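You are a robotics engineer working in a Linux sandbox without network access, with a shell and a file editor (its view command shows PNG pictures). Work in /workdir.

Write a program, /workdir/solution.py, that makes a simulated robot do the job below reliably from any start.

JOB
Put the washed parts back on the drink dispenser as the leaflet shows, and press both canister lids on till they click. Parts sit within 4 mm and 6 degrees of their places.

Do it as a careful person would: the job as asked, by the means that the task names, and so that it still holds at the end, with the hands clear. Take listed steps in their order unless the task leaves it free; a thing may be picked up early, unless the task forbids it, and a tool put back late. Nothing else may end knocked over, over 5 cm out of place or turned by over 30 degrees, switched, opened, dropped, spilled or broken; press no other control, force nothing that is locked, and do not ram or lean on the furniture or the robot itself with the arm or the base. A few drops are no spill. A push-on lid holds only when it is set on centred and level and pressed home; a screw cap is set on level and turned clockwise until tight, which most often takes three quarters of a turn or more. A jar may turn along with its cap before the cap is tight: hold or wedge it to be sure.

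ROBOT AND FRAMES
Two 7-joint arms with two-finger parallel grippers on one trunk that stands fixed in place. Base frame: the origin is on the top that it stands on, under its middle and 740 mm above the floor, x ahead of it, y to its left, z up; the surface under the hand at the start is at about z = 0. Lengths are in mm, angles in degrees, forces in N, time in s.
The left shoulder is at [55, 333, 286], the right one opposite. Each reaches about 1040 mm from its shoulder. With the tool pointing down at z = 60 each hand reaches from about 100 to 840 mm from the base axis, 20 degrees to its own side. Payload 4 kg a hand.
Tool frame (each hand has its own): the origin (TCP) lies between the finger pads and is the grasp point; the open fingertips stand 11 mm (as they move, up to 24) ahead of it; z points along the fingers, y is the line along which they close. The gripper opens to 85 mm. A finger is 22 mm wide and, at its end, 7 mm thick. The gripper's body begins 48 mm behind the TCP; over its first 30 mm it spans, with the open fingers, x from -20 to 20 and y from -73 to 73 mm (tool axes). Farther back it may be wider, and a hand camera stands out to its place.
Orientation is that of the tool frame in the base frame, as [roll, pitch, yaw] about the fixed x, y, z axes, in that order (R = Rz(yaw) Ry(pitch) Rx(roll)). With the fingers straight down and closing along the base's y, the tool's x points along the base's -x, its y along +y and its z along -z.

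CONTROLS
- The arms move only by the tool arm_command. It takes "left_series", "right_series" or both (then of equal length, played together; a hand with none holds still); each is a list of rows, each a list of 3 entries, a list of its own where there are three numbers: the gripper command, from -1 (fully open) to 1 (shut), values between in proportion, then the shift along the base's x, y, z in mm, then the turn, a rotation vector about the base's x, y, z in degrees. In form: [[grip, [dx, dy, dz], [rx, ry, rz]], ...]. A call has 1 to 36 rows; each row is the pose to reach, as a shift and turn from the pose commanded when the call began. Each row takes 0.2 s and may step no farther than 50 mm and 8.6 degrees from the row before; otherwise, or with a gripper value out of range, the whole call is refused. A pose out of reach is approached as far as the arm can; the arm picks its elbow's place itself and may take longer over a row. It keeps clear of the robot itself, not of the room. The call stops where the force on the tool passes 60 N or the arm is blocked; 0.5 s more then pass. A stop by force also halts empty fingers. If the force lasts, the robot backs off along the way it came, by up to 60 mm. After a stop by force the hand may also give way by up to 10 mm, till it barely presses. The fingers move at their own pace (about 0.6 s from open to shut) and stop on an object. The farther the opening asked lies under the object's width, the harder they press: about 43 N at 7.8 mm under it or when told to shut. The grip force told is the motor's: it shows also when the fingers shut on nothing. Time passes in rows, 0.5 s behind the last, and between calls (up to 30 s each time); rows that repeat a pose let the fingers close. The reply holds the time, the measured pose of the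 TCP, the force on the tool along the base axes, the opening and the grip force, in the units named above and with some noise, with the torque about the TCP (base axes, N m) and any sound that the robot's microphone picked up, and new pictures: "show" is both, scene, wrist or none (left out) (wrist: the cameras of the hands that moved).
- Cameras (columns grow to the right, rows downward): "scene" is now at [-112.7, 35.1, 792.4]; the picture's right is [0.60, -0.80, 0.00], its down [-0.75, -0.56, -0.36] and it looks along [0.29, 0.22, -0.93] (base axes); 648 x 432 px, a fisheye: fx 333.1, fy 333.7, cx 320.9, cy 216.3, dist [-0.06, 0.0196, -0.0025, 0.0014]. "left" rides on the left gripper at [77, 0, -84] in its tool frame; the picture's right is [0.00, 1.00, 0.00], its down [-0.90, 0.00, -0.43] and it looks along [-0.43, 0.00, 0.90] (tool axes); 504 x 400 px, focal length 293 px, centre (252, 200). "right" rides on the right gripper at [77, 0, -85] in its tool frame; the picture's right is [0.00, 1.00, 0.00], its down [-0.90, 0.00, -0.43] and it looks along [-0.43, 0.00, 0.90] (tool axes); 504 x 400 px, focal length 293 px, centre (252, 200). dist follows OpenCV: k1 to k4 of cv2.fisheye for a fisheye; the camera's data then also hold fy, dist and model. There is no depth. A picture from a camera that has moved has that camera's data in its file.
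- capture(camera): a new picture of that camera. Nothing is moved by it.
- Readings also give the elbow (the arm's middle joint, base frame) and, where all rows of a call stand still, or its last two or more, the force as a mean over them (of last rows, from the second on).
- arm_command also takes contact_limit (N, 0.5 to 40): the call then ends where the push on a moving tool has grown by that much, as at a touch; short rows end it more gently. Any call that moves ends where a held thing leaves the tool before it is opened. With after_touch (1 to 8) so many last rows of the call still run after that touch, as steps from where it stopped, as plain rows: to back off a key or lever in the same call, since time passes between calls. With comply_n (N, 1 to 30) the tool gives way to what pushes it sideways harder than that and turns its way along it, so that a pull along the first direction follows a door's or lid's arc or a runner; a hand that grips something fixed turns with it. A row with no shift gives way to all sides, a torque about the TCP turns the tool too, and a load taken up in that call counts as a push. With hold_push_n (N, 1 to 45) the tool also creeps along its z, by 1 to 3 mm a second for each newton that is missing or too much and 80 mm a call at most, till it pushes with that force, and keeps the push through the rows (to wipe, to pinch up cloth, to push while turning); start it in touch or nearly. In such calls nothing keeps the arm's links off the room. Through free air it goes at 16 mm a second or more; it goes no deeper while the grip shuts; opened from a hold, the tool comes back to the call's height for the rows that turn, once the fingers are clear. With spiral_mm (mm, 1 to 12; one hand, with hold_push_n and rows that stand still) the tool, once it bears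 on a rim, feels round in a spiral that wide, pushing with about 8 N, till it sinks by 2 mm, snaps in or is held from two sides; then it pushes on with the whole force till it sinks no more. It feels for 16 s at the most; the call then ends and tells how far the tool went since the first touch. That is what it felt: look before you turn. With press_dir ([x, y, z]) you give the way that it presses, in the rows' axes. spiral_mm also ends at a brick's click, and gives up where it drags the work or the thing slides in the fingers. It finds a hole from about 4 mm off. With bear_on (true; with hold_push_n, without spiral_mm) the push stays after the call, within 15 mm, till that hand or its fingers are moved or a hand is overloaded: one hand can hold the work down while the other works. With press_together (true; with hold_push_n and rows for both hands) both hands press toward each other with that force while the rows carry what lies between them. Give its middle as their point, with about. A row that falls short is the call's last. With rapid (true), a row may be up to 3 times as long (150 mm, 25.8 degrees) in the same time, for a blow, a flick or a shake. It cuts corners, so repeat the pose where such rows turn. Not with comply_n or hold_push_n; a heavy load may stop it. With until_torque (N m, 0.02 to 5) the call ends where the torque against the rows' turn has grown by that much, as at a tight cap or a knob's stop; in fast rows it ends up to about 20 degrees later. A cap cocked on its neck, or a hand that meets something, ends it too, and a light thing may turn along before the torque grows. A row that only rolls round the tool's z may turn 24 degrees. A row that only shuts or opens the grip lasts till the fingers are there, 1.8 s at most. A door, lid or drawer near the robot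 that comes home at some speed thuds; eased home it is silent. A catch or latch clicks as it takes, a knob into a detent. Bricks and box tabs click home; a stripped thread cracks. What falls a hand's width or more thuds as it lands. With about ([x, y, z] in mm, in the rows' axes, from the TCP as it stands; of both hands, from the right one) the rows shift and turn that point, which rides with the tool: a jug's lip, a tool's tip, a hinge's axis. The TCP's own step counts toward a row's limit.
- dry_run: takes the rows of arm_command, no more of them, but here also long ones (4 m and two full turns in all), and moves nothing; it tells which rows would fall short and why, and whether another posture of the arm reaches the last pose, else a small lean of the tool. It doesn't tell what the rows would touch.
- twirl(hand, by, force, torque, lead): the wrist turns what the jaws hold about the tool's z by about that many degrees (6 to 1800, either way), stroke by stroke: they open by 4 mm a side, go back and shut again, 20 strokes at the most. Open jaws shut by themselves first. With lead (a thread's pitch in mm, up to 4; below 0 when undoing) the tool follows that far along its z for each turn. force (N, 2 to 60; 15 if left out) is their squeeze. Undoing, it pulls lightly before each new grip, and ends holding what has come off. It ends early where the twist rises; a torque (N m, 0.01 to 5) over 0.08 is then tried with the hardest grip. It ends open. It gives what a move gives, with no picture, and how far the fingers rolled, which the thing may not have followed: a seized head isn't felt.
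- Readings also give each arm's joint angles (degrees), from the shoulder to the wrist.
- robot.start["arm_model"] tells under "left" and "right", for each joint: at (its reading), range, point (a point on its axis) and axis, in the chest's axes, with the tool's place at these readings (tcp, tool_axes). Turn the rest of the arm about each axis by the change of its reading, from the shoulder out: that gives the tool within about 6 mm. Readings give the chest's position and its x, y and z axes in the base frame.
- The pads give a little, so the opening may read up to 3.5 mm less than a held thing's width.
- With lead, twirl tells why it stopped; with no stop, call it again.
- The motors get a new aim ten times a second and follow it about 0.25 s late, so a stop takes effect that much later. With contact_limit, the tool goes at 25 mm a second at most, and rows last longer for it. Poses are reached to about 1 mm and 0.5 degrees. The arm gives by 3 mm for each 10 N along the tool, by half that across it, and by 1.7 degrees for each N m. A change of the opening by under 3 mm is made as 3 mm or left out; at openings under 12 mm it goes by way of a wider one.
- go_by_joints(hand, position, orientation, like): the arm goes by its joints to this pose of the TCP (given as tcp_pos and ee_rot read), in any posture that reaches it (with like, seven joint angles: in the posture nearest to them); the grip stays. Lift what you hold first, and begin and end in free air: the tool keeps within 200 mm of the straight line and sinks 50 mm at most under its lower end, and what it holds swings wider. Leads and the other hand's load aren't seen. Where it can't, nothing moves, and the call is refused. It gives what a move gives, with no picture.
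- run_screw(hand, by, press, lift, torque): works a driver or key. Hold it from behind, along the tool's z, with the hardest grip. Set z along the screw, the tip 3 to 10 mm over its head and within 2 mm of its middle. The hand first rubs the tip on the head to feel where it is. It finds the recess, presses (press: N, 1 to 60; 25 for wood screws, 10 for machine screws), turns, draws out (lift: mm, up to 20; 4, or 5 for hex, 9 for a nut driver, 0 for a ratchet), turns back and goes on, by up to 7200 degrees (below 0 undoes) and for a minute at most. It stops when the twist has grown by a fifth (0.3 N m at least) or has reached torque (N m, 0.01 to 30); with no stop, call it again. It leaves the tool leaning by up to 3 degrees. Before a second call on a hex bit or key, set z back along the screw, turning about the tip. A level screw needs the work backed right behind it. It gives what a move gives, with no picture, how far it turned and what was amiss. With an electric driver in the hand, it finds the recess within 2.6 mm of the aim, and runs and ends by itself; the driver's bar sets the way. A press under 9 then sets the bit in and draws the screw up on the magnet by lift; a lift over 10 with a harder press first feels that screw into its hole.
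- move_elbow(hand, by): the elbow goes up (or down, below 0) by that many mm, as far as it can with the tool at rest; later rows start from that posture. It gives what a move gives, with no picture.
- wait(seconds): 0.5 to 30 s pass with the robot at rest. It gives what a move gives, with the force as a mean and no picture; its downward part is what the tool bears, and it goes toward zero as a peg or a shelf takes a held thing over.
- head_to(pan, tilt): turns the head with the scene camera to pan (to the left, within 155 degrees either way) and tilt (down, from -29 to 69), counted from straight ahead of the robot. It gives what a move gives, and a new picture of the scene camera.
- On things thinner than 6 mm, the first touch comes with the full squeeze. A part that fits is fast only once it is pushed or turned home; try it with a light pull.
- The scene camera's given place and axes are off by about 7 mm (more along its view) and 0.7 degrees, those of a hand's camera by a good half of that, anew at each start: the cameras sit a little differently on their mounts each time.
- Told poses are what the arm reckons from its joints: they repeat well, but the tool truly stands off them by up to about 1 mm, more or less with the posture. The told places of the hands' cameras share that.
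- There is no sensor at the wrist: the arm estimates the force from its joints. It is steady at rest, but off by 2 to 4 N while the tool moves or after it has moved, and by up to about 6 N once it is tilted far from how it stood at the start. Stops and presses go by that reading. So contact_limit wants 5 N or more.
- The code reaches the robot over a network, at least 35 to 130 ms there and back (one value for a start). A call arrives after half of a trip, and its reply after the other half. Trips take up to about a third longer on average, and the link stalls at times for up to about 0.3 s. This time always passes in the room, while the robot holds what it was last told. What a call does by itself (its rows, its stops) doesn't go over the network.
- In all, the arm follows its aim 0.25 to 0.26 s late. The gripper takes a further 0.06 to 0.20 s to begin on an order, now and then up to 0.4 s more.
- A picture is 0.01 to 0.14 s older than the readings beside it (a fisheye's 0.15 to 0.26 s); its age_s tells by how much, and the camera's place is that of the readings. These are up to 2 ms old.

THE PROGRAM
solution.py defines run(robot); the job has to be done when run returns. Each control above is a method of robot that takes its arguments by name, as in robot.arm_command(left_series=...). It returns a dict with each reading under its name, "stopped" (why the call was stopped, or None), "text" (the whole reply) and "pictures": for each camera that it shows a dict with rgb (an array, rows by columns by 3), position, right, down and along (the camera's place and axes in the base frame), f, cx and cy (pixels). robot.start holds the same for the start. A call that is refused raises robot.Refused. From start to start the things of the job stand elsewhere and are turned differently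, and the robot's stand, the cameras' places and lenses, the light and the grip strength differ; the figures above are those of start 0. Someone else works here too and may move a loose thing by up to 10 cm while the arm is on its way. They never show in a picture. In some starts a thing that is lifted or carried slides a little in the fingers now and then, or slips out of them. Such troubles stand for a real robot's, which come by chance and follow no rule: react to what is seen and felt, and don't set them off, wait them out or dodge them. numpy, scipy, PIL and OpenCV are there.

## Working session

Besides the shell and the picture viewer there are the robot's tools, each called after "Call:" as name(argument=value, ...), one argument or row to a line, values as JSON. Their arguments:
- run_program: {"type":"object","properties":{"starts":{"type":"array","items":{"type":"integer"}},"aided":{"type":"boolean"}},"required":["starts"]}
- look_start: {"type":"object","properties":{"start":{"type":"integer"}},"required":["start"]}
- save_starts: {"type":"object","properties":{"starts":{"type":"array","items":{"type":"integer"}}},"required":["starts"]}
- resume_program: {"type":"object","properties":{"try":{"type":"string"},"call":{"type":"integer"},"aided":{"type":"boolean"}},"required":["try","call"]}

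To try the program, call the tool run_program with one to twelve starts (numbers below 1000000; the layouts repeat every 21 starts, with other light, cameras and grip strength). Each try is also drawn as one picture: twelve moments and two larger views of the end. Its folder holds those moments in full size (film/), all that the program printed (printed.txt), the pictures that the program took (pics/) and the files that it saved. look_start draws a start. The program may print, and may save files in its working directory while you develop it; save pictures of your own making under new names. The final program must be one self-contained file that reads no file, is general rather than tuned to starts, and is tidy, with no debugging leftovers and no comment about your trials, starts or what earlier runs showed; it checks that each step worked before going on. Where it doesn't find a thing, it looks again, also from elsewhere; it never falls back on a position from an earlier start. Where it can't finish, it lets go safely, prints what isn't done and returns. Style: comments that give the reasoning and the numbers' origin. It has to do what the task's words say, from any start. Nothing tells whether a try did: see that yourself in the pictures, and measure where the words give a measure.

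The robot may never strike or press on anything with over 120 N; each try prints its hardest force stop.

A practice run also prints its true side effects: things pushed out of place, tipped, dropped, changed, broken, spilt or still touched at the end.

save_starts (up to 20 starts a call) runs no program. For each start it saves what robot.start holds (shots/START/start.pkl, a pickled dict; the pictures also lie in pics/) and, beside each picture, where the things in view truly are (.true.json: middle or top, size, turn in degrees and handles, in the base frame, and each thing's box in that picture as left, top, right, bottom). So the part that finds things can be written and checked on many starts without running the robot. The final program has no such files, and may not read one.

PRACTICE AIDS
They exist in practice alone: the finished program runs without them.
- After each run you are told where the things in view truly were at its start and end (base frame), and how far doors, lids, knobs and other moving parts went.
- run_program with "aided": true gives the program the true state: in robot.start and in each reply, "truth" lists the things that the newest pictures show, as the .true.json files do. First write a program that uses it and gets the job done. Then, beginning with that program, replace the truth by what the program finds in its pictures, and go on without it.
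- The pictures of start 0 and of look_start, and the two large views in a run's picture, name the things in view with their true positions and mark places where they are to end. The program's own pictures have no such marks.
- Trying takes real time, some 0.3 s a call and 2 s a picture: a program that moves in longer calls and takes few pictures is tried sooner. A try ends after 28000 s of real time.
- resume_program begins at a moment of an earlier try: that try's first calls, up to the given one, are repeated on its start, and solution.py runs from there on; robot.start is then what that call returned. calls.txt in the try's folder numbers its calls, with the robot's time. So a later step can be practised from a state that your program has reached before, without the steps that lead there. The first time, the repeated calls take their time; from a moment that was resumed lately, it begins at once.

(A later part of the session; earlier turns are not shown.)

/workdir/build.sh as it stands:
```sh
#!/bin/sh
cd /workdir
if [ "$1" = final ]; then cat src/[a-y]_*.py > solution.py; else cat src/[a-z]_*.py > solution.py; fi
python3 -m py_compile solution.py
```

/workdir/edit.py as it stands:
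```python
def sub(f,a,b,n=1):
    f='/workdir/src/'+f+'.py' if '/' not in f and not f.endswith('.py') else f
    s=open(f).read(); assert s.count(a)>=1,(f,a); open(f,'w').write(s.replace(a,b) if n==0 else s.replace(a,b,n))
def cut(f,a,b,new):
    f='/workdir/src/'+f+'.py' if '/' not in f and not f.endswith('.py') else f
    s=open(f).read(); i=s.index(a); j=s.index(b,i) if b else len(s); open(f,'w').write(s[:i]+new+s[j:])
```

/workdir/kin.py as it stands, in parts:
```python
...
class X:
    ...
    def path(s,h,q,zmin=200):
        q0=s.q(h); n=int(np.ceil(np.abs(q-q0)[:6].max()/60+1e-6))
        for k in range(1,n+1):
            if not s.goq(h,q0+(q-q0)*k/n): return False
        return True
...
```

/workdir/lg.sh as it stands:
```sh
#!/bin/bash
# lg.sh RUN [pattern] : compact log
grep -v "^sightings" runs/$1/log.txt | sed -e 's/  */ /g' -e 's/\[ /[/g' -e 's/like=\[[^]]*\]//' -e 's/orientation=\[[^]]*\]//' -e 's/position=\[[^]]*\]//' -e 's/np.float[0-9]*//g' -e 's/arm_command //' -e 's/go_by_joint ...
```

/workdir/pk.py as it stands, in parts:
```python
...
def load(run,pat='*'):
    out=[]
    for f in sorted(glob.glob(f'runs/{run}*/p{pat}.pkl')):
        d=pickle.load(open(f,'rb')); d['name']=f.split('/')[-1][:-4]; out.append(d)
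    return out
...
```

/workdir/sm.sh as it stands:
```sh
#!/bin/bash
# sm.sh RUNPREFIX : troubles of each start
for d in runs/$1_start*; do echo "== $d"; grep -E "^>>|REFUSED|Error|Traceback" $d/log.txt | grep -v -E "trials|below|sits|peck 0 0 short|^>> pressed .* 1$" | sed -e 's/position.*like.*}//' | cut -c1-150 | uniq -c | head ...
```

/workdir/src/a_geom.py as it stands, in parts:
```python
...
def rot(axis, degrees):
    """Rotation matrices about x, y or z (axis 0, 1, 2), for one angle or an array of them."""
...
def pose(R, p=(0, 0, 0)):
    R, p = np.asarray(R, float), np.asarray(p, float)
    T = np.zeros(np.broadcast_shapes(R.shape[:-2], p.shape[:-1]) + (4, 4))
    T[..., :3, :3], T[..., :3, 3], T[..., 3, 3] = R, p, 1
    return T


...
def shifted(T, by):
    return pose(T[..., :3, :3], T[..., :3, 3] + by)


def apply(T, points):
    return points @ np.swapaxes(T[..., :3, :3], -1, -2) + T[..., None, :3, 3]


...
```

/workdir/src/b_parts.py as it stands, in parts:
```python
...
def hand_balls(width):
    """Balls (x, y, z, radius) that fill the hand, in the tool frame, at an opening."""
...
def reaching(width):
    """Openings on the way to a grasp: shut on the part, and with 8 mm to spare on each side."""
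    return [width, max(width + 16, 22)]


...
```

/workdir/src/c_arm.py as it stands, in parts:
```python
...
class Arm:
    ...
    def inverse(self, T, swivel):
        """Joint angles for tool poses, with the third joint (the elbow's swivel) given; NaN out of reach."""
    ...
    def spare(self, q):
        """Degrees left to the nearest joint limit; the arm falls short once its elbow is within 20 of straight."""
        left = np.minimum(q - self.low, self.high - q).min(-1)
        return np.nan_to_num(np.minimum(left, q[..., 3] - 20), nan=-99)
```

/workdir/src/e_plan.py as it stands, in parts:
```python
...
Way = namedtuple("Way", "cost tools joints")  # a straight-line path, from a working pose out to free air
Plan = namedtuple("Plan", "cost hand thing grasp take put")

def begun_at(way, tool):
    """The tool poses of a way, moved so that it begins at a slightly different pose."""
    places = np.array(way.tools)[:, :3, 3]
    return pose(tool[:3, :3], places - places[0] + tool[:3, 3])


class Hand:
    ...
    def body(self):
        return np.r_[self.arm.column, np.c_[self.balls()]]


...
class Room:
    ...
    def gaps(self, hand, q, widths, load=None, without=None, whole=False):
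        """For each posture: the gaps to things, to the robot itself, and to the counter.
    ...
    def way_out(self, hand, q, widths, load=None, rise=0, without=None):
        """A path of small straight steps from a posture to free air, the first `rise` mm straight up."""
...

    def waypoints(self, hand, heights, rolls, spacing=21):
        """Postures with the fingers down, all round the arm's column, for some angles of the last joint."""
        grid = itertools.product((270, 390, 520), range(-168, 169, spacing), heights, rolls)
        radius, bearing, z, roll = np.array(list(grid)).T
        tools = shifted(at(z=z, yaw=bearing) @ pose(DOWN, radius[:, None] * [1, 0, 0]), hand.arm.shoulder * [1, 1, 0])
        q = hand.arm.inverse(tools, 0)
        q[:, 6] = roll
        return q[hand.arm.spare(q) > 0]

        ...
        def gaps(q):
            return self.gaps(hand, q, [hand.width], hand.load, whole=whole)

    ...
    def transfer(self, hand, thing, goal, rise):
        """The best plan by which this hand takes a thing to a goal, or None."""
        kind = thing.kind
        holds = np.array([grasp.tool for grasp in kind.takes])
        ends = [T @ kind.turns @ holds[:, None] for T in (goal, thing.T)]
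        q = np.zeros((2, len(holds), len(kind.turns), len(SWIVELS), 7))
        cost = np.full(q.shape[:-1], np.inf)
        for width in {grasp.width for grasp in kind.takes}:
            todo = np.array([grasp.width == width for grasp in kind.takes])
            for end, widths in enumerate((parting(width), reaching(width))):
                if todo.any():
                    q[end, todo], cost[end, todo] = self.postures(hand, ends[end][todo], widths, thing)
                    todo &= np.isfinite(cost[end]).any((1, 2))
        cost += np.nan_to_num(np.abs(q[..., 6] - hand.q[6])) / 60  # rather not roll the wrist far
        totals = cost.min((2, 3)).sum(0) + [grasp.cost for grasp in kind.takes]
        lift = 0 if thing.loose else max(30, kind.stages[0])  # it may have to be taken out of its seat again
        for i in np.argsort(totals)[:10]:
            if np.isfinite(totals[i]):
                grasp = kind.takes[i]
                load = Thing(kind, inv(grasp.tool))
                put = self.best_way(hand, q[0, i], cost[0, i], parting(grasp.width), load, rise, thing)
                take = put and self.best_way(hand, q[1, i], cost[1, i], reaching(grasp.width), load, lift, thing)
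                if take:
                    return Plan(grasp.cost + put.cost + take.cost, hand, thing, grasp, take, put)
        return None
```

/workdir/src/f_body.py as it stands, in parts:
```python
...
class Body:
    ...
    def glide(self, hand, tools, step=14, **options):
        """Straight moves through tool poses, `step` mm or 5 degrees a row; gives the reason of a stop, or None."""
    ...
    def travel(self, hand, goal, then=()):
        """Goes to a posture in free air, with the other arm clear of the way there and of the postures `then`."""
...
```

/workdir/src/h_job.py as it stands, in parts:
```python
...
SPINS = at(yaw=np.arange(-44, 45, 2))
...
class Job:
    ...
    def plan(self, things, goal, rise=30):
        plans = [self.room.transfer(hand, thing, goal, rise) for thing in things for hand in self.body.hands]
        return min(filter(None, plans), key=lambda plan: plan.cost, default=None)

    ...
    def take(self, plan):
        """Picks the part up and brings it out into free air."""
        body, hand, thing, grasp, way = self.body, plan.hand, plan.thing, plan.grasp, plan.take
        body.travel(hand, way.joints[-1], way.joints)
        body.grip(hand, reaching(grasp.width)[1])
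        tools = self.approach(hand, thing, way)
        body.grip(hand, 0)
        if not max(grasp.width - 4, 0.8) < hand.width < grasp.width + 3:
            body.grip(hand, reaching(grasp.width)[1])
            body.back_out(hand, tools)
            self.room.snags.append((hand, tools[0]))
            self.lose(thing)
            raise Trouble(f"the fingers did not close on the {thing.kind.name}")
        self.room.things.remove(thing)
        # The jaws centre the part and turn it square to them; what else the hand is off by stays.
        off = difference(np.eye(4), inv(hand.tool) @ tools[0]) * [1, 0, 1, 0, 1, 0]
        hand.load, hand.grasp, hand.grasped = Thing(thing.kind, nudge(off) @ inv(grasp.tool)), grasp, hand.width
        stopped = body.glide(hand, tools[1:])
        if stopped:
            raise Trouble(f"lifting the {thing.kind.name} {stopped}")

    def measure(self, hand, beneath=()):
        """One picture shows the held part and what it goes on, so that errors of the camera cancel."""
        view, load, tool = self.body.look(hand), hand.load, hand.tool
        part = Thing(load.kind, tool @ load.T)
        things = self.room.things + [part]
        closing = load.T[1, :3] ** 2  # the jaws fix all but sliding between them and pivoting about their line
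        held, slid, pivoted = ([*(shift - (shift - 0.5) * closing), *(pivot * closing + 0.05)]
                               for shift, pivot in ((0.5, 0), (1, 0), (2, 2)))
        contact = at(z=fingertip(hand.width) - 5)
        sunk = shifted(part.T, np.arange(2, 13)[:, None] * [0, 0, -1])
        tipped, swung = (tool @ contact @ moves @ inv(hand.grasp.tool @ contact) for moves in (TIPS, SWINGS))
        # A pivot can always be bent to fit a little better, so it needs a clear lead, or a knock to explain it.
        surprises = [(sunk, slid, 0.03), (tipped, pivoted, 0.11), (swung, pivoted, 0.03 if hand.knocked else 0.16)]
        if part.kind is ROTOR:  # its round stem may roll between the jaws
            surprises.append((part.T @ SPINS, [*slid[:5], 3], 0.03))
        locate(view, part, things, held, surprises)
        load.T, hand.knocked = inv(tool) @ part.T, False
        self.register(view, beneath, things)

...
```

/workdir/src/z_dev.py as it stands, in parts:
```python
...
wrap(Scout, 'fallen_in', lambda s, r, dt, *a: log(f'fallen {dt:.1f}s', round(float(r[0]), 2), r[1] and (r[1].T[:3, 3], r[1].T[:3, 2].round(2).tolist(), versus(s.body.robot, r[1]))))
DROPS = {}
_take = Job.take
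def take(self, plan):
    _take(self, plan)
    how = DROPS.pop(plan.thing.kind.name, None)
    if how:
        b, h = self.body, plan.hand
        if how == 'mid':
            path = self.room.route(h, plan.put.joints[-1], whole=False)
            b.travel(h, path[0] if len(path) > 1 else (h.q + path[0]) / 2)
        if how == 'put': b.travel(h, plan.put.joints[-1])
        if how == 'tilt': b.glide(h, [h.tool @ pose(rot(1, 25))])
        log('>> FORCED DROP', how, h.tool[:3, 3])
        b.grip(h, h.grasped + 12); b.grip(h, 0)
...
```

```bash
cd /workdir && python3 - <<'EOF'
from edit import *
sub('h_job','(part.T @ SPINS, [*slid[:5], 3], 0.03)','(part.T @ SPINS, [*held[:5], 3], 0.03)')
EOF
time python3 /tmp/t43.py "powder rotor" 022_start23 025_start43 026_start45 026_start35 025_start22 024_start28| cut -c1-150; ./lg.sh 022_start23 | grep -A12 -B12 "view 82" | cut -c1-160
```

```text
80 90/99% [[0.3 0.3 0.7 0.1 0.1 0.4]
 [1.4 1.1 2.4 0.5 0.5 1.2]
 [3.6 2.4 4.2 2.  4.7 1.4]]
022_start23 82 [ 0.5  0.8  3.8 -0.5  0.2 -0.7] 1 [0.54, 0.78] old  0.3, -1.3, -0.8, -0.7
022_start23 83 [ 0.9  0.4  4.4 -0.4 -0.3 -0.7] 0 [0.57, 0.78] old  0.9, -1.6, -0.2, -0.7
022_start23 84 [ 1.   0.8  3.9 -0.5  0.1 -0.4] 0 [0.53, 0.2] old  1. , -1.1, -0.5, -0.4
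022_start23 85 [ 1.6  0.9  3.8 -0.5  0.  -0.4] 0 [0.0, 0.0] old  1.6, -1.1, -0.5, -0.4
025_start43 111 [-0.3  1.   0.2  0.1 -0.2 -1.1] 0 [0.37, 0.81] old -0.5,  0.7,  0.2, -8. 
025_start43 112 [-0.1  0.5  0.5 -0.   0.3 -1.1] 0 [0.4, 0.82] old -0.2,  0.2,  0.3, -8. 
025_start43 113 [ 0.3  0.3 -0.1 -0.1 -0.  -1.4] 0 [0.39, 0.21] old  5.7,  0.1, -0.9, -8.3
025_start43 114 [ 4.7  0.1  3.2  0.1 -6.  -0.9] 6 [0.47, 0.81] old  5.4,  0.1, -1.3, -7.8
025_start43 115 [ 2.6 -0.3  1.7  0.1 -4.  -1.3] 4 [0.47, 0.8] old  3.3, -0.5, -2.9, -8.2
025_start43 116 [ 3.4 -0.1  2.4  0.  -3.6 -1.3] 3 [0.36, 0.17] old  4.1, -0.2, -2.2, -8.2
025_start43 117 [ 2.8  0.4  2.   0.  -3.6 -1.3] 3 [0.0, 0.0] old  3.6,  0.4, -2.7, -8.2
026_start45 105 [-0.6  0.1  0.3  0.  -0.  -1. ] 1 [0.53, 0.72] old  -0.5,   0.2,   0.1, -11.8
026_start45 106 [-0.6  0.4  0.2 -0.1  0.1 -0.5] 1 [0.57, 0.71] old  -0.5,   0.4,   0. , -11.3
026_start45 107 [ 0.2  0.3  0.5 -0.1  0.1 -1. ] 1 [0.42, 0.4] old   0.1,   0.2,   0.3, -11.8
026_start45 108 [ 0.1  0.9  1.1  0.   0.1 -1. ] 1 [0.38, 0.43] old   0. ,   0.7,   0.9, -11.8
026_start45 109 [ 0.1  1.1  1.   0.4 -0.2 -0.9] 1 [0.36, 0.43] old  -0.1,   0.9,   0.7, -11.7
026_start45 110 [-0.2  0.2  0.5 -0.1  0.  -0.5] 1 [0.33, 0.31] old   0.3,  -0.3, -11.6, -11.3
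026_start45 111 [-0.5 -0.8  1.4  0.2  0.1  0.5] 0 [0.51, 0.7] old  -0.6,  -1. ,   2.7, -13.8
026_start45 112 [-0.7 -0.9  2.4 -0.5 -0.   0.5] 1 [0.54, 0.71] old  -0.8,  -1.1,   3.6, -13.8
026_start45 113 [ 0.1 -1.3  1.8 -0.5 -0.   0. ] 1 [0.53, 0.7] old   0.1,  -1.4,   3. , -14.3
026_start45 114 [-0.8 -0.9  2.2  0.1  0.2 -0. ] 0 [0.48, 0.43] old  -0.9,  -1. ,   3.3, -14.3
026_start45 115 [-0.5 -1.3  2.4 -0.6 -0.   0.5] 1 [0.5, 0.4] old  -0.7,  -1.5,   3.5, -13.8
026_start45 116 [-0.4 -0.9  2.1 -0.5  0.   0. ] 1 [0.43, 0.33] old  -0.8,  -1. ,   3.2, -14.3
026_start45 117 [-0.3 -0.6  2.  -0.1 -0.2  0.1] 1 [0.43, 0.33] old  -0.5,  -0.8,   3.2, -14.3
026_start45 118 [-0.  -1.3  2.  -0.5  0.2  0.1] 1 [0.36, 0.28] old  -0.5,  -1.4,   3.2, -14.2
026_start45 119 [ 0.4 -0.3  2.  -0.  -0.2  0.1] 1 [0.36, 0.34] old   0.6,  -8.8,   3.2, -14.3
026_start45 120 [-2.1  2.4  4.2  4.6  4.4  0.5] 6 [0.34, 0.71] old  -2.8,   3.2,  -0.4, -13.9
026_start45 121 [ 0.   0.4  2.4 -0.9 -1.2  0.1] 1 [0.39, 0.71] old   0.4,  -0.1,  -2.2, -14.2
026_start45 122 [-0.4  0.6  1.1 -0.6 -0.6  0.6] 0 [0.48, 0.71] old  -0. ,   0.1,  -3.2, -13.7
026_start45 123 [ 0.2 -0.4  1.6 -1.3 -0.9  0.6] 1 [0.46, 0.71] old   0.6,  -0.9,  -2.5, -13.7
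026_start35 94 [0.  0.2 0.1 0.1 0.1 1. ] 0 [0.52, 0.79] old -0.1,  0.1, -0. ,  7.1
026_start35 95 [ 0.2  0.1  0.1  0.2 -0.1  0.9] 0 [0.53, 0.79] old -0. ,  0.1, -0.2,  7. 
026_start35 96 [-0.4 -0.2  0.8  0.2 -0.   0.9] 0 [0.46, 0.21] old -0.7, -0.3,  0.5,  7. 
026_start35 97 [-0.  -0.3  0.5 -0.2 -0.2  1.4] 0 [0.0, 0.0] old -0.5, -0.5,  0.3,  7.5
025_start22 97 [-0.5 -0.5  0.2  0.  -0.   1.1] 0 [0.49, 0.2] old -0.7, -0.2,  0.2,  9.6
025_start22 98 [-0.4 -0.3 -0.1  0.  -0.   1.1] 0 [0.48, 0.17] old -0.5,  0. , -0.1,  9.6
025_start22 99 [-0.2  0.2  0.2 -0.1  0.   1.1] 0 [0.0, 0.0] old -0.3,  0.4,  0.2,  9.6
024_start28 123 [ 0.1 -0.3 -0.4  0.1 -0.2  0.5] 1 [0.5, 0.77] old  0.1, -0.3, -0.4,  5.4
024_start28 124 [ 0.   0.1  0.3  0.1 -0.1  0.1] 1 [0.41, 0.41] old -0. ,  0.1,  0.2,  4.9
024_start28 125 [-0.  -0.3  0.1 -0.2  0.1 -0. ] 0 [0.28, 0.28] old -0.2, -0.1, -0. ,  4.8
 #241 496s left 9 rows to 0.34 [0.1 -2.9 -89.9] [-0.2 0.1 -0.6] cl=8 -> [362. 792.7 100.2] q [-56. 44. 0. 80. -0. 56. -0.] w 28.0 F [0.9 0.7 0.7] 
 #242 496s capture camera=left 
 view 80 left [403. 858.8 194.4]
>> below ((0.5274239943306595), (1.0)) [0.1 0.3 -0. -0. 0. 0.1]
 #243 497s left 2 rows to 0.34 [-0.3 0.4 -23.7] [-0.1 -0.3 -0. ] cl=8 -> [361.4 792.8 77. ] q [-57. 46. 0. 81. -1. 52. 0.] w 28.0 F [0.2 0.4 1.4] 
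 #244 498s capture camera=left 
 view 81 left [401.6 859.2 171.4]
>> below ((0.5405040181076913), (0.9545454545454546)) [-0.1 -0.1 -0. -0. 0. 0.1]
 #245 499s left 4 rows to 1.00 [0. 0. 0.] [0. 0. 0.] -> [361.4 792.8 76.8] q [-57. 46. 0. 81. -1. 52. 0.] w 12.0 F [0.2 0.4 1.4] 
 #246 502s left 10 rows to 1.00 [0.2 0.2 113.7] [0.2 0.3 0.2] -> [361.6 792.8 190.8] q [-56. 38. 1. 73. -1. 69. -0.] w 12.0 F [1.4 0.7 -1.8] 
 #247 506s J left    -> [325.7 394.1 360.7] q [-14. -5. 0. 102. 0. 84. -76.] w 12.0 F [0.9 1.3 -1.4] 
 #248 506s capture camera=left 
 view 82 left [325.3 471.7 455.1]
>> trials [(0, (0.4)), (1, (0.38)), (1, (0.26)), (2, (0.5)), (2, (0.36)), (2, (0.4)), (2, (0.44)), (3, (0.5)), (3, (0.37)), (3, (0.3)), (3, (0.3))]
measure 0.9s sup 0.40 in hand [0.6 0.1 76.5] [0. -0. -180.] err ([0.3, -1.3, -0.8, -0.7], 1) ('dispenser', [0.3, -0.8, 0. , -0.6]) ('canister', [1.4, -0.9, -0. 
 #249 508s left 3 rows to 1.00 [1.8 -0.6 -24.2] [-0. -0.2 0. ] cl=8 -> [327.5 393.5 336.1] q [-14. -5. -0. 106. 0. 79. -76.] w 12.0 F [0. 0.5 0.8] 
 #250 509s capture camera=left 
 view 83 left [326.2 470.9 430.6]
>> trials [(0, (0.45)), (1, (0.42)), (1, (0.27)), (2, (0.54)), (2, (0.36)), (2, (0.46)), (2, (0.37)), (3, (0.53)), (3, (0.39)), (3, (0.32)), (3, (0.28))]
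measure 0.8s sup 0.45 in hand [0.8 -0. 76.3] [0. -0. -180.] err ([0.9, -1.6, -0.2, -0.7], 0) ('dispenser', [0.2, -1.1, 0. , -0.5]) ('canister', [1.1, -0.9, -0. 
 #251 512s left 6 rows to 1.00 [-0.4 -0.3 -72.8] [-0.1 0.3 0.1] cl=8 -> [327.1 393.1 263.7] q [-14. -1. -0. 116. 0. 65. -76.] w 12.0 F [0.4 0.1 0.4] 
 #252 513s capture camera=left 
 view 84 left [326.1 470.7 358.1]
>> trials [(0, (0.36)), (1, (0.32)), (1, (0.21)), (2, (0.4)), (2, (0.25)), (2, (0.25)), (2, (0.3)), (3, (0.4)), (3, (0.32)), (3, (0.27)), (3, (0.32))]
measure 1.1s sup 0.36 in hand [0.8 -0.1 76.2] [0. -0. -180.] err ([1. , -1.1, -0.5, -0.4], 0) ('dispenser', [0.3, -0.9, 0. , -0.7]) ('canister', [1.1, -1. , 0. 
real	0m15.956s
user	0m27.933s
sys	0m0.419s
```

```bash
cd /workdir && cat > /tmp/e7.py <<'EOF'
import sys; sys.path.insert(0,'/workdir')
from edit import *
sub('e_plan','"cost hand thing grasp take put")','"cost hand thing grasp reach take put")  # reach: the empty hand\'s way to the part')
sub('e_plan','''    def waypoints(''','''    def way_in(self, hand, way, thing, opening):
        """The empty hand's way to a grasp. A wall of a part that lies on its side is reached from its open end."""
        if thing.T[2, 2] > 0.9 or self.gaps(hand, np.array(way.joints), [opening])[:, 0].min() > 0:
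            return way
        tools = shifted(way.tools[0], np.arange(0, 49, 12)[:, None] * thing.T[:3, 2])
        q = hand.arm.inverse(tools, way.joints[0][2])
        if hand.arm.spare(q).min() < 0.5 or (self.gaps(hand, q, [opening], None, thing) < self.close).any():
            return None
        rest = self.way_out(hand, q[-1], [opening])
        return rest and Way(rest.cost, [*tools[:-1], *rest.tools], [*q[:-1], *rest.joints])

    def waypoints(''')
sub('e_plan','''                if take:
                    return Plan(grasp.cost + put.cost + take.cost, hand, thing, grasp, take, put)''','''                reach = take and self.way_in(hand, take, thing, reaching(grasp.width)[1])
                if reach:
                    return Plan(grasp.cost + put.cost + take.cost, hand, thing, grasp, reach, take, put)''')
sub('h_job','''plan.grasp, plan.take
        body.travel(hand, way.joints[-1], way.joints)''','''plan.grasp, plan.reach
        body.travel(hand, way.joints[-1], way.joints)''')
sub('h_job','stopped = body.glide(hand, tools[1:])','stopped = body.glide(hand, begun_at(plan.take, tools[0])[1:])')
sub('z_dev','''        if how == 'tilt': b.glide(h, [h.tool @ pose(rot(1, 25))])
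''','''        if isinstance(how, tuple):
            T = h.tool @ pose(rot(how[0], how[1]))
            low = min(apply(T @ h.load.T, h.load.shape.hull)[:, 2].min(), (apply(T, hand_balls(85)[:, :3])[:, 2] - hand_balls(85)[:, 3]).min())
            b.glide(h, [T, shifted(T, (0, 0, min(0, how[2] - low)))], contact_limit=8)
''')
sub('z_dev','DROPS = {}','DROPS = {"mixing funnel": (1, 60, 30), "cocoa canister": (0, 55, 30), "malt canister": (1, 55, 30), "powder rotor": (1, 50, 30)}')
EOF
python3 /tmp/e7.py && ./build.sh && grep -n "PLAN\|left_series\|right_series" runs/026_start47/log.txt | grep -B1 "PLAN.*funnel" | cut -c1-100 | head -3; grep -B1 "PLAN.*funnel" runs/026_start47/log.txt | cut -c1-100
```

```text
171:  #86 261s t=213.1 arm_command left_series=5 rows to 0.58 [-6.   0.  55.3] [0. 0. 0.] -> [283.5 
176:PLAN 1.1s ('left', 'mixing funnel', 26, [ 0. ,  0. , 56.4], [0.0, 0.0, -1.0], [-30.9,  44.8,   0
--
>>    sits [ 0.3  0.7  0.  -0.  -0.   0.5] 1.0511396979495657e-05
PLAN 1.1s ('left', 'mixing funnel', 26, [ 0. ,  0. , 56.4], [0.0, 0.0, -1.0], [-30.9,  44.8,   0. , 
--
>>    sits [-0.2  0.   0.  -0.   0.  -0. ] -5.657647648149577e-07
PLAN 0.7s ('left', 'mixing funnel', 29, [ 0. ,  0. , 56.4], [0.0, 0.0, -1.0], [-89.2,  35.9,   0. , 
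```

Call:
run_program(
  starts=[48,49,50,51,52,53],
  aided=true,
)

```text
start 48: the simulator could not run this start; take another

start 49: the program ran to its end; ended at 742 s after 339 calls; force stops 0; side effects: none; picture: runs/027_start49/film.png
truly, at the start (base frame, mm): drip pan middle [214.0, 173.0, 12.0], turned -6.0 degrees; cup grid middle [228.0, 319.0, 11.0], turned -3.0 degrees; bowl bridge middle [224.0, 430.0, 13.0], turned 172.0 degrees; mixing funnel middle [503.0, 861.0, 23.0], turned -43.0 degrees; cocoa canister middle [233.0, 941.0, 45.0], turned 153.0 degrees; powder rotor middle [236.0, 1082.0, 37.0], turned 56.0 degrees; mixing funnel middle [52.0, 832.0, 23.0], turned -100.0 degrees; malt canister middle [461.0, 612.0, 45.0], turned 3.0 degrees; powder rotor middle [101.0, 1031.0, 37.0], turned -128.0 degrees; canister lid middle [412.0, 166.0, 10.0], turned -91.0 degrees; canister lid middle [153.0, 31.0, 10.0], turned -100.0 degrees; drink dispenser middle [270.0, 600.0, 87.0], turned -90.0 degrees; tiffin lid middle [315.0, -48.0, 10.0], turned -90.0 degrees; medium tiffin tin middle [213.0, -145.0, 24.0], turned -90.0 degrees; tiffin handle middle [308.0, -215.0, 21.0], turned -90.0 degrees; leaflet middle [654.0, 349.0, 133.0], turned -90.0 degrees
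truly, at the end (base frame, mm): drip pan middle [220.0, 599.0, 24.0], turned 90.0 degrees; cup grid middle [220.0, 599.0, 38.0], turned -90.0 degrees; bowl bridge middle [237.0, 600.0, 138.0], turned 90.0 degrees; mixing funnel middle [238.0, 555.0, 136.0], turned -13.0 degrees; steam hood middle [237.0, 645.0, 161.0], turned 10.0 degrees; cocoa canister middle [297.0, 645.0, 210.0], turned -89.0 degrees; powder rotor middle [236.0, 1082.0, 37.0], turned 56.0 degrees; mixing funnel middle [237.0, 645.0, 136.0], turned -131.0 degrees; steam hood middle [238.0, 555.0, 161.0], turned -111.0 degrees; malt canister middle [298.0, 554.0, 210.0], turned -90.0 degrees; powder rotor middle [136.0, 1132.0, 16.0], turned 160.0 degrees; canister lid middle [412.0, 166.0, 10.0], turned -91.0 degrees; canister lid middle [153.0, 31.0, 10.0], turned -100.0 degrees; drink dispenser middle [270.0, 600.0, 87.0], turned -90.0 degrees

start 50: the program ran to its end; ended at 736 s after 282 calls; force stops 0; side effects: none; picture: runs/027_start50/film.png
truly, at the start (base frame, mm): drip pan middle [298.0, 250.0, 12.0], turned 0.0 degrees; cup grid middle [360.0, 383.0, 11.0], turned -6.0 degrees; bowl bridge middle [324.0, 492.0, 13.0], turned 1.0 degrees; mixing funnel middle [517.0, 744.0, 23.0], turned -57.0 degrees; steam hood middle [107.0, 896.0, 10.0], turned 173.0 degrees; cocoa canister middle [573.0, 916.0, 45.0], turned 57.0 degrees; powder rotor middle [275.0, 829.0, 37.0], turned 104.0 degrees; mixing funnel middle [285.0, 1037.0, 23.0], turned -146.0 degrees; steam hood middle [379.0, 1170.0, 10.0], turned 64.0 degrees; malt canister middle [343.0, 911.0, 45.0], turned -83.0 degrees; powder rotor middle [84.0, 744.0, 37.0], turned -108.0 degrees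; canister lid middle [456.0, 208.0, 10.0], turned -147.0 degrees; canister lid middle [231.0, 111.0, 10.0], turned 143.0 degrees; drink dispenser middle [320.0, 650.0, 87.0], turned -90.0 degrees; tiffin lid middle [365.0, 2.0, 10.0], turned -90.0 degrees; leaflet middle [649.0, 302.0, 133.0], turned -92.0 degrees
truly, at the end (base frame, mm): drip pan middle [268.0, 651.0, 24.0], turned 90.0 degrees; cup grid middle [269.0, 651.0, 38.0], turned 90.0 degrees; bowl bridge middle [288.0, 650.0, 138.0], turned -90.0 degrees; mixing funnel middle [288.0, 695.0, 136.0], turned -8.0 degrees; steam hood middle [288.0, 695.0, 161.0], turned 128.0 degrees; cocoa canister middle [518.0, 840.0, 29.0], turned 7.0 degrees; powder rotor middle [275.0, 829.0, 37.0], turned 104.0 degrees; malt canister middle [343.0, 911.0, 45.0], turned -83.0 degrees; powder rotor middle [84.0, 744.0, 37.0], turned -108.0 degrees; canister lid middle [456.0, 208.0, 10.0], turned -147.0 degrees; canister lid middle [231.0, 111.0, 10.0], turned 143.0 degrees; tiffin lid middle [365.0, 2.0, 10.0], turned -90.0 degrees; medium tiffin tin middle [263.0, -95.0, 24.0], turned -90.0 degrees; tiffin handle middle [358.0, -165.0, 21.0], turned -90.0 degrees; drink dispenser middle [320.0, 650.0, 87.0], turned -90.0 degrees; leaflet middle [649.0, 302.0, 133.0], turned -92.0 degrees

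start 51: the simulator could not run this start; take another

start 52: the program ran to its end; ended at 621 s after 131 calls; force stops 0; side effects: none; picture: runs/027_start52/film.png
truly, at the start (base frame, mm): drip pan middle [298.0, -150.0, 12.0], turned 0.0 degrees; cup grid middle [296.0, -22.0, 11.0], turned -2.0 degrees; bowl bridge middle [402.0, 90.0, 13.0], turned 2.0 degrees; mixing funnel middle [157.0, 705.0, 23.0], turned 65.0 degrees; steam hood middle [563.0, 366.0, 10.0], turned 99.0 degrees; cocoa canister middle [258.0, 415.0, 45.0], turned -91.0 degrees; powder rotor middle [517.0, 587.0, 37.0], turned 113.0 degrees; mixing funnel middle [304.0, 763.0, 23.0], turned 89.0 degrees; malt canister middle [294.0, 572.0, 45.0], turned 155.0 degrees; powder rotor middle [397.0, 708.0, 37.0], turned -177.0 degrees; canister lid middle [462.0, -15.0, 10.0], turned 57.0 degrees; canister lid middle [118.0, -147.0, 10.0], turned -106.0 degrees; drink dispenser middle [320.0, 250.0, 87.0], turned -90.0 degrees; leaflet middle [662.0, -71.0, 133.0], turned -89.0 degrees
truly, at the end (base frame, mm): drip pan middle [269.0, 252.0, 24.0], turned 90.0 degrees; cup grid middle [270.0, 253.0, 38.0], turned 90.0 degrees; bowl bridge middle [287.0, 250.0, 138.0], turned 90.0 degrees; mixing funnel middle [157.0, 705.0, 23.0], turned 65.0 degrees; steam hood middle [563.0, 366.0, 10.0], turned 99.0 degrees; cocoa canister middle [258.0, 415.0, 45.0], turned -91.0 degrees; powder rotor middle [517.0, 587.0, 37.0], turned 113.0 degrees; mixing funnel middle [321.0, 818.0, 23.0], turned 85.0 degrees; malt canister middle [294.0, 572.0, 45.0], turned 155.0 degrees; canister lid middle [462.0, -15.0, 10.0], turned 57.0 degrees; canister lid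 middle [118.0, -147.0, 10.0], turned -106.0 degrees; medium tiffin tin middle [263.0, -495.0, 24.0], turned -90.0 degrees; tiffin lid middle [365.0, -398.0, 10.0], turned -90.0 degrees; tiffin handle middle [358.0, -565.0, 21.0], turned -90.0 degrees; deep tiffin tin middle [263.0, -632.0, 28.0], turned -90.0 degrees

start 53: the simulator could not run this start; take another
```

```bash
cd /workdir; ls -d runs/027*; for d in 48 51 53; do ls runs/027_start$d 2>/dev/null | wc -l; tail -5 runs/027_start$d/log.txt | cut -c1-200; done; ./sm.sh 027 30; free -g
```

```text
runs/027_start48
runs/027_start49
runs/027_start50
runs/027_start51
runs/027_start52
runs/027_start53
113
PLAN 0.3s ('left', 'powder rotor', 19, [ 0. ,  0. , 76.5], [0.0, 0.0, -1.0], [  68.3,   48. ,    0. ,   77.2,   -0. ,   54.8, -113.4], [-11.9,   6. ,   0. , 112.1,   0. ,  61.9, -78.1])
PLAN 0.3s ('left', 'powder rotor', 19, [ 0. ,  0. , 76.5], [0.0, 0.0, -1.0], [  73.1,   46.2,    0. ,   81.2,   -0. ,   52.6, -118.2], [-11.9,   6. ,   0. , 112.1,   0. ,  61.9, -78.1])
PLAN 0.3s ('left', 'powder rotor', 19, [ 0. ,  0. , 76.5], [0.0, 0.0, -1.0], [  73.1,   46.2,    0. ,   81.2,   -0. ,   52.6, -163.2], [-11.9,   6. ,   0. , 112.1,   0. ,  61.9, -78.1])
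>> no grasp takes the powder rotor to its place
>> Not done: powder rotor, powder rotor, canister lid, canister lid
114
PLAN 0.2s ('left', 'powder rotor', 18, [ 0. ,  0. , 76.5], [0.0, 0.0, -1.0], [  68.4,   48. ,    0. ,   77.3,   -0. ,   54.7, -113.3], [-12. ,   6. ,   0. , 112.1,  -0. ,  61.9, -78. ])
PLAN 0.2s ('left', 'powder rotor', 18, [ 0. ,  0. , 76.5], [0.0, 0.0, -1.0], [  68.4,   48. ,    0. ,   77.3,   -0. ,   54.7, -158.3], [-12. ,   6. ,   0. , 112.1,  -0. ,  61.9, -78. ])
PLAN 0.2s ('left', 'powder rotor', 18, [ 0. ,  0. , 76.5], [0.0, 0.0, -1.0], [  73.2,   46.1,    0. ,   81.4,   -0. ,   52.5, -163.1], [-12. ,   6. ,   0. , 112.1,  -0. ,  61.9, -78. ])
PLAN 0.2s ('left', 'powder rotor', 18, [ 0. ,  0. , 76.5], [0.0, 0.0, -1.0], [  73.2,   46.1,    0. ,   81.4,   -0. ,   52.5, -118.1], [-12. ,   6. ,   0. , 112.1,  -0. ,  61.9, -78. ])
>> no grasp takes the powder rotor to its place
86
PLAN 0.2s ('left', 'cocoa canister', 11, [ 0. , -3. , 85.6], [0.0, 0.0, -1.0], [ 29. ,  36.7,   0. ,  99.9,  -0. ,  43.4, -29.4], [-50. ,  25.9,   0. ,  83.5,   0. ,  70.6,  49.6])
PLAN 0.2s ('left', 'cocoa canister', 13, [ 0. , -3. , 85.6], [0.0, 0.0, -1.0], [28.9, 37.2,  0. , 98.7, -0. , 44.1, 15.7], [ -50. ,   25.9,    0. ,   83.5,    0. ,   70.6, -130.4])
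PLAN 0.2s ('left', 'cocoa canister', 12, [ 0. , -3. , 85.6], [0.0, 0.0, -1.0], [29.1, 37.1,  0. , 99. , -0. , 43.9, 60.5], [ -50. ,   25.9,    0. ,   83.5,    0. ,   70.6, -130.4])
PLAN 0.3s ('left', 'cocoa canister', 11, [ 0. , -3. , 85.6], [0.0, 0.0, -1.0], [ 29.2,  36.9,   0. ,  99.5,  -0. ,  43.6, -74.5], [-50. ,  25.9,   0. ,  83.5,   0. ,  70.6,  49.6])
>> no grasp takes the cocoa canister to its place
== runs/027_start48
      1 >> FORCED DROP (1, 60, 30) [545.8 670.5  76.8]
      1 >> the mixing funnel slipped out
      2 >> the mixing funnel is not where it was
      1 >> FORCED DROP (0, 55, 30) [404.  558.2 176.2]
      1 >> the cocoa canister slipped out
      1 >> FORCED DROP (1, 55, 30) [151.7 799.1 146.8]
      1 >> the malt canister slipped out
      1 >> FORCED DROP (1, 50, 30) [436.8 742.7  94.4]
      1 >> the powder rotor slipped out
     11 >> no grasp takes the powder rotor to its place
      1 >> Not done: powder rotor, powder rotor, canister lid, canister lid
== runs/027_start49
      1 >> the mixing funnel slipped out
      1 >> FORCED DROP (0, 55, 30) [222.9 919.1 103.2]
      1 >> the cocoa canister slipped out
      1 >> FORCED DROP (1, 55, 30) [459.2 635.8 146.6]
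      1 >> the malt canister slipped out
      1 >> FORCED DROP (1, 50, 30) [  88.8 1019.2   95.7]
      1 >> the powder rotor slipped out
     11 >> no grasp takes the powder rotor to its place
      1 >> Not done: powder rotor, powder rotor, canister lid, canister lid
== runs/027_start50
      1 >> FORCED DROP (1, 60, 30) [515.8 741.6 188.6]
      1 >> the mixing funnel slipped out
      1   REFUSED go_by_joints {'hand': 'left', ' it found no way there; nothing moved
      1 >> FORCED DROP (0, 55, 30) [578.  901.1 238.5]
      1 >> the cocoa canister slipped out
     11 >> the hand did not get down to the cocoa canister
      1 >> Not done: cocoa canister, malt canister, powder rotor, powder rotor, canister lid, canister lid
== runs/027_start51
      1 >> the mixing funnel slipped out
      1 >> FORCED DROP (1, 60, 30) [254.6 696.6 180.7]
      1 >> the mixing funnel slipped out
      1 >> FORCED DROP (0, 55, 30) [331.1 506.1 130.1]
      1 >> the cocoa canister slipped out
      1 >> FORCED DROP (1, 55, 30) [313.  601.4 145.7]
      1 >> the malt canister slipped out
      1 >> FORCED DROP (1, 50, 30) [581.2 568.3  95.3]
      1 >> the powder rotor slipped out
     11 >> no grasp takes the powder rotor to its place
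== runs/027_start52
      1 >> FORCED DROP (1, 60, 30) [304.  762.8  73.3]
      1 >> the mixing funnel slipped out
     11 >> the left arm finds no way
      1 >> Not done: mixing funnel, mixing funnel, steam hood, steam hood, cocoa canister, malt canister, powder rotor, powder rotor, canister lid, canister l
== runs/027_start53
      1 >> FORCED DROP (1, 60, 30) [ 255.2 1015.4  193.9]
      1 >> the mixing funnel slipped out
      1   REFUSED go_by_joints {'hand': 'left', ' it found no way there; nothing moved
      1 >> FORCED DROP (0, 55, 30) [291.9 816.5 221.2]
      1 >> the cocoa canister slipped out
     11 >> no grasp takes the cocoa canister to its place
               total        used        free      shared  buff/cache   available
Mem:               3           0           2           0           0           3
Swap:              0           0           0
```

```bash
cd /workdir && for s in 48 49 50 51 52 53; do echo == $s; ./lg.sh 027_start$s "fallen|FORCED|^>> the" | grep -B1 -A1 fallen | grep -v "^--\|slipped" | cut -c1-140; done; ./lg.sh 027_start50 | grep -A32 "fallen.*28\." | cut -c1-200 | tail -32
```

```text
== 48
fallen 12.3s 0.35 ([600.4, 699.3, -0. ], [-0.0, 0.0, 1.0], ([-0.6, -0.7, -0. , 0. ], 0))
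>> the mixing funnel is not where it was
fallen 27.3s 0.03 ([461. , 488.2, 25.2], [0.08, 0.93, 0.36], ([-3.9, -46.4, 25.2, -2.4], 0))
fallen 94.1s 0.2 ([464.8, 534. , -0. ], [-0.0, 0.0, 1.0], ([-0.1, -0.6, -0. , 0.7], 0))
>> FORCED DROP (1, 55, 30) [151.7 799.1 146.8]
fallen 81.3s 0.33 ([285.6, 783.9, -0. ], [0.0, -0.0, 1.0], ([-0.2, -0.3, -0. , -0.3], 0))
>> FORCED DROP (1, 50, 30) [436.8 742.7 94.4]
fallen 11.7s 0.25 ([416.4, 808.2, 21. ], [-0.75, 0.64, -0.15], ([27.4, -23.8, 41. , -25.9], 99))
== 49
fallen 14.2s 0.0 None
fallen 17.0s 0.22 ([12. , 831.5, 15.6], [0.93, 0.01, 0.36], ([-22. , 0.5, 29.6, 0.4], 66))
>> FORCED DROP (0, 55, 30) [222.9 919.1 103.2]
fallen 89.4s 0.22 ([152.1, 948.9, -0. ], [0.0, -0.0, 1.0], ([-0.5, -0.3, -0. , 0. ], 0))
>> FORCED DROP (1, 55, 30) [459.2 635.8 146.6]
fallen 73.4s 0.34 ([466., 805., -0.], [-0.0, -0.0, 1.0], ([-0.2, -0.7, -0. , 0.1], 0))
>> FORCED DROP (1, 50, 30) [88.8 1019.2 95.7]
fallen 17.4s 0.2 ([129. , 1097.8, 24. ], [0.2, 0.95, -0.22], ([-7. , -34.2, 44. , -26.7], 99))
== 50
fallen 8.0s 0.0 None
fallen 12.9s 0.24 ([510.5, 769.5, -0. ], [-0.0, 0.0, 1.0], ([-0.5, 0.5, -0. , 0. ], 0))
>> FORCED DROP (0, 55, 30) [578. 901.1 238.5]
fallen 57.8s 0.0 None
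fallen 46.8s 0.3 ([466.1, 852.6, 28. ], [0.71, -0.71, -0.01], ([-55.6, -13. , 28. , 106.9], 90))
>> the hand did not get down to the cocoa canister
== 51
fallen 12.9s 0.02 ([297.9, 735.2, 20.8], [-0.7, -0.68, 0.22], ([18.9, 19.2, 39.8, 0.4], 66))
fallen 14.0s 0.22 ([295.3, 731.1, 16.5], [-0.69, -0.61, 0.4], ([16.3, 15.1, 35.5, 1.1], 66))
>> FORCED DROP (1, 60, 30) [254.6 696.6 180.7]
fallen 14.4s 0.36 ([289.9, 744.6, -0. ], [0.0, 0.0, 1.0], ([-0.1, -0.4, -0. , -0. ], 0))
>> FORCED DROP (0, 55, 30) [331.1 506.1 130.1]
fallen 72.1s 0.27 ([305.1, 504.1, -0. ], [0.0, 0.0, 1.0], ([-0.2, 0.2, -0. , -0.2], 0))
>> FORCED DROP (1, 55, 30) [313. 601.4 145.7]
fallen 83.3s 0.34 ([454.7, 603.9, -0. ], [-0.0, -0.0, 1.0], ([-0.3, 0. , -0. , -0.3], 0))
>> FORCED DROP (1, 50, 30) [581.2 568.3 95.3]
fallen 11.4s 0.23 ([610. , 649.1, 22. ], [-0.04, 0.98, -0.17], ([1. , -34.9, 42. , -25.8], 99))
== 52
fallen 0.9s 0.0 None
fallen 0.3s 0.0 None
fallen 0.4s 0.0 None
fallen 0.7s 0.0 None
fallen 3.2s 0.0 None
>> the left arm finds no way
== 53
fallen 15.1s 0.36 ([196.3, 982.2, 0. ], [0.0, 0.0, 1.0], ([0.3, -0.8, 0. , -0. ], 0))
>> FORCED DROP (0, 55, 30) [291.9 816.5 221.2]
fallen 18.2s 0.22 ([220.4, 889. , 27.7], [-0.36, 0.93, 0.01], ([56.5, -9.6, 27.7, 107.5], 90))
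>> sits [-157.9 90.4 -0. -0. 0. 38. ] -108.00739202622077
PLAN 0.4s ('left', 'cocoa canister', 32, [-0. , -23.5, 88.4], [0.0, 0.41, -0.91], [-35.3, 56.8, 0. , 60.7, 25.5, 68.8, 69.8], [-65.8, 17.4, 0. , 101.4, -27.3, 54.2, -99.3])
PLAN 0.3s ('left', 'cocoa canister', 15, [0. , -3. , 85.6], [0.0, 0.0, -1.0], [-42.5, 54.4, 0. , 61.2, -0. , 64.4, -2.4], [-49.6, 25.9, 0. , 83.5, -0. , 70.6, -130.3])
PLAN 0.2s ('left', 'cocoa canister', 11, [0. , -3. , 85.6], [0.0, 0.0, -1.0], [-42.8, 53.9, 0. , 62.2, -0. , 63.9, 87.9], [-49.6, 25.9, 0. , 83.5, -0. , 70.6, 49.7])
PLAN 0.3s ('left', 'cocoa canister', 10, [0. , -3. , 85.6], [0.0, 0.0, -1.0], [-42.7, 54.2, 0. , 61.5, -0. , 64.2, 132.8], [-49.6, 25.9, 0. , 83.5, -0. , 70.6, 49.7])
PLAN 0.3s ('left', 'cocoa canister', 12, [0. , -3. , 85.6], [0.0, 0.0, -1.0], [-42.5, 53.6, 0. , 63. , -0. , 63.4, -2.4], [-49.6, 25.9, 0. , 83.5, -0. , 70.6, 49.7])
PLAN 0.6s ('left', 'cocoa canister', 65, [7.8, 40.5, 94.2], [-0.59, 0.0, -0.81], [-30.2, 78.3, -25. , 47.3, 70.4, 96.3, -135.7], [-26.9, 69.8, 0. , 36.2, 34. , 87.3, 66.2])
PLAN 0.2s ('left', 'cocoa canister', 13, [0. , -3. , 85.6], [0.0, 0.0, -1.0], [-42.3, 53.7, 0. , 62.7, -0. , 63.6, 132.4], [-49.6, 25.9, 0. , 83.5, -0. , 70.6, -130.3])
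PLAN 0.3s ('left', 'cocoa canister', 14, [0. , -3. , 85.6], [0.0, 0.0, -1.0], [-42.2, 54. , 0. , 62.1, -0. , 63.9, 87.3], [-49.6, 25.9, 0. , 83.5, -0. , 70.6, -130.3])
PLAN 0.4s ('left', 'cocoa canister', 15, [0. , -3. , 85.6], [0.0, 0.0, -1.0], [-42.3, 54.3, 0. , 61.5, -0. , 64.3, 42.4], [-49.6, 25.9, 0. , 83.5, -0. , 70.6, -130.3])
PLAN 0.2s ('left', 'cocoa canister', 13, [0. , -3. , 85.6], [0.0, 0.0, -1.0], [-38.9, 49.4, 0. , 72.3, -0. , 58.4, -6. ], [-49.6, 25.9, 0. , 83.5, -0. , 70.6, 49.7])
PLAN 0.6s ('left', 'cocoa canister', 65, [7.8, 40.5, 94.2], [-0.59, 0.0, -0.81], [-30.2, 78.3, -25. , 47.3, 70.4, 96.3, -135.7], [-23.1, 65.6, 0. , 45.8, 33.2, 84.7, 60.2])
PLAN 0.4s ('left', 'cocoa canister', 15, [0. , -3. , 85.6], [0.0, 0.0, -1.0], [-38.7, 50. , 0. , 70.8, -0. , 59.2, 38.9], [-49.6, 25.9, 0. , 83.5, -0. , 70.6, -130.3])
PLAN 0.2s ('left', 'cocoa canister', 10, [0. , -3. , 85.6], [0.0, 0.0, -1.0], [-39.2, 50. , 0. , 71. , -0. , 59.1, 129.3], [-49.6, 25.9, 0. , 83.5, -0. , 70.6, 49.7])
PLAN 0.2s ('left', 'cocoa canister', 15, [0. , -3. , 85.6], [0.0, 0.0, -1.0], [-51. , 52.9, -25. , 70. , 22.5, 61.8, 159.3], [-49.6, 25.9, 0. , 83.5, -0. , 70.6, 49.7])
PLAN 0.3s ('left', 'cocoa canister', 14, [0. , -3. , 85.6], [0.0, 0.0, -1.0], [-38.6, 49.8, 0. , 71.4, -0. , 58.9, 83.8], [-49.6, 25.9, 0. , 83.5, -0. , 70.6, -130.3])
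PLAN 0.3s ('left', 'cocoa canister', 13, [0. , -3. , 85.6], [0.0, 0.0, -1.0], [-38.7, 49.5, 0. , 72. , -0. , 58.5, 128.8], [-49.6, 25.9, 0. , 83.5, -0. , 70.6, -130.3])
PLAN 0.3s ('left', 'cocoa canister', 15, [0. , -3. , 85.6], [0.0, 0.0, -1.0], [-34.8, 46.5, 0. , 78.6, -0. , 54.9, 34.9], [-49.6, 25.9, 0. , 83.5, -0. , 70.6, -130.3])
PLAN 0.4s ('left', 'cocoa canister', 13, [0. , -3. , 85.6], [0.0, 0.0, -1.0], [-34.9, 45.9, 0. , 79.9, -0. , 54.2, -10. ], [-49.6, 25.9, 0. , 83.5, -0. , 70.6, 49.7])
PLAN 0.4s ('left', 'cocoa canister', 65, [7.8, 40.5, 94.2], [-0.59, 0.0, -0.81], [-30.2, 78.3, -25. , 47.3, 70.4, 96.3, -135.7], [-19.1, 62.7, 0. , 52.6, 32.2, 83.4, 55. ])
PLAN 0.3s ('left', 'cocoa canister', 13, [0. , -3. , 85.6], [0.0, 0.0, -1.0], [-34.7, 46. , 0. , 79.6, -0. , 54.4, 124.8], [-49.6, 25.9, 0. , 83.5, -0. , 70.6, -130.3])
PLAN 0.2s ('left', 'cocoa canister', 14, [0. , -3. , 85.6], [0.0, 0.0, -1.0], [-34.6, 46.2, 0. , 79.1, -0. , 54.7, 79.8], [-49.6, 25.9, 0. , 83.5, -0. , 70.6, -130.3])
PLAN 0.4s ('left', 'cocoa canister', 10, [0. , -3. , 85.6], [0.0, 0.0, -1.0], [-35.2, 46.4, 0. , 78.8, -0. , 54.8, 125.3], [-49.6, 25.9, 0. , 83.5, -0. , 70.6, 49.7])
PLAN 0.4s ('left', 'cocoa canister', 15, [0. , -3. , 85.6], [0.0, 0.0, -1.0], [-48.2, 49.5, -25. , 77.8, 22.4, 57.6, 154. ], [-49.6, 25.9, 0. , 83.5, -0. , 70.6, 49.7])
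PLAN 0.4s ('left', 'cocoa canister', 13, [0. , -3. , 85.6], [0.0, 0.0, -1.0], [-35.8, 54.7, 0. , 60.5, -0. , 64.8, 126. ], [-49.6, 25.9, 0. , 83.5, -0. , 70.6, -130.3])
PLAN 0.4s ('left', 'cocoa canister', 15, [0. , -3. , 85.6], [0.0, 0.0, -1.0], [-46.3, 58. , -25. , 58.3, 22.8, 67.9, 158.6], [-49.6, 25.9, 0. , 83.5, -0. , 70.6, 49.7])
PLAN 0.3s ('left', 'cocoa canister', 13, [0. , -3. , 85.6], [0.0, 0.0, -1.0], [-36. , 54.5, 0. , 60.9, -0. , 64.6, -8.9], [-49.6, 25.9, 0. , 83.5, -0. , 70.6, 49.7])
PLAN 0.2s ('left', 'cocoa canister', 12, [0. , -3. , 85.6], [0.0, 0.0, -1.0], [-36.2, 54.6, 0. , 60.7, -0. , 64.7, 36.3], [-49.6, 25.9, 0. , 83.5, -0. , 70.6, 49.7])
PLAN 0.5s ('left', 'cocoa canister', 65, [7.8, 40.5, 94.2], [-0.59, 0.0, -0.81], [-30.2, 78.3, -25. , 47.3, 70.4, 96.3, -135.7], [-18.2, 52.5, 0. , 76.4, 47.4, 49.3, 77. ])
PLAN 0.3s ('left', 'cocoa canister', 15, [0. , -3. , 85.6], [0.0, 0.0, -1.0], [-35.9, 55.3, 0. , 59.2, -0. , 65.5, 36. ], [-49.6, 25.9, 0. , 83.5, -0. , 70.6, -130.3])
PLAN 0.3s ('left', 'cocoa canister', 11, [0. , -3. , 85.6], [0.0, 0.0, -1.0], [-36.3, 54.9, 0. , 60.1, -0. , 65. , 81.5], [-49.6, 25.9, 0. , 83.5, -0. , 70.6, 49.7])
PLAN 0.3s ('left', 'cocoa canister', 10, [0. , -3. , 85.6], [0.0, 0.0, -1.0], [-36.3, 55.2, 0. , 59.4, -0. , 65.4, 126.4], [-49.6, 25.9, 0. , 83.5, -0. , 70.6, 49.7])
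```

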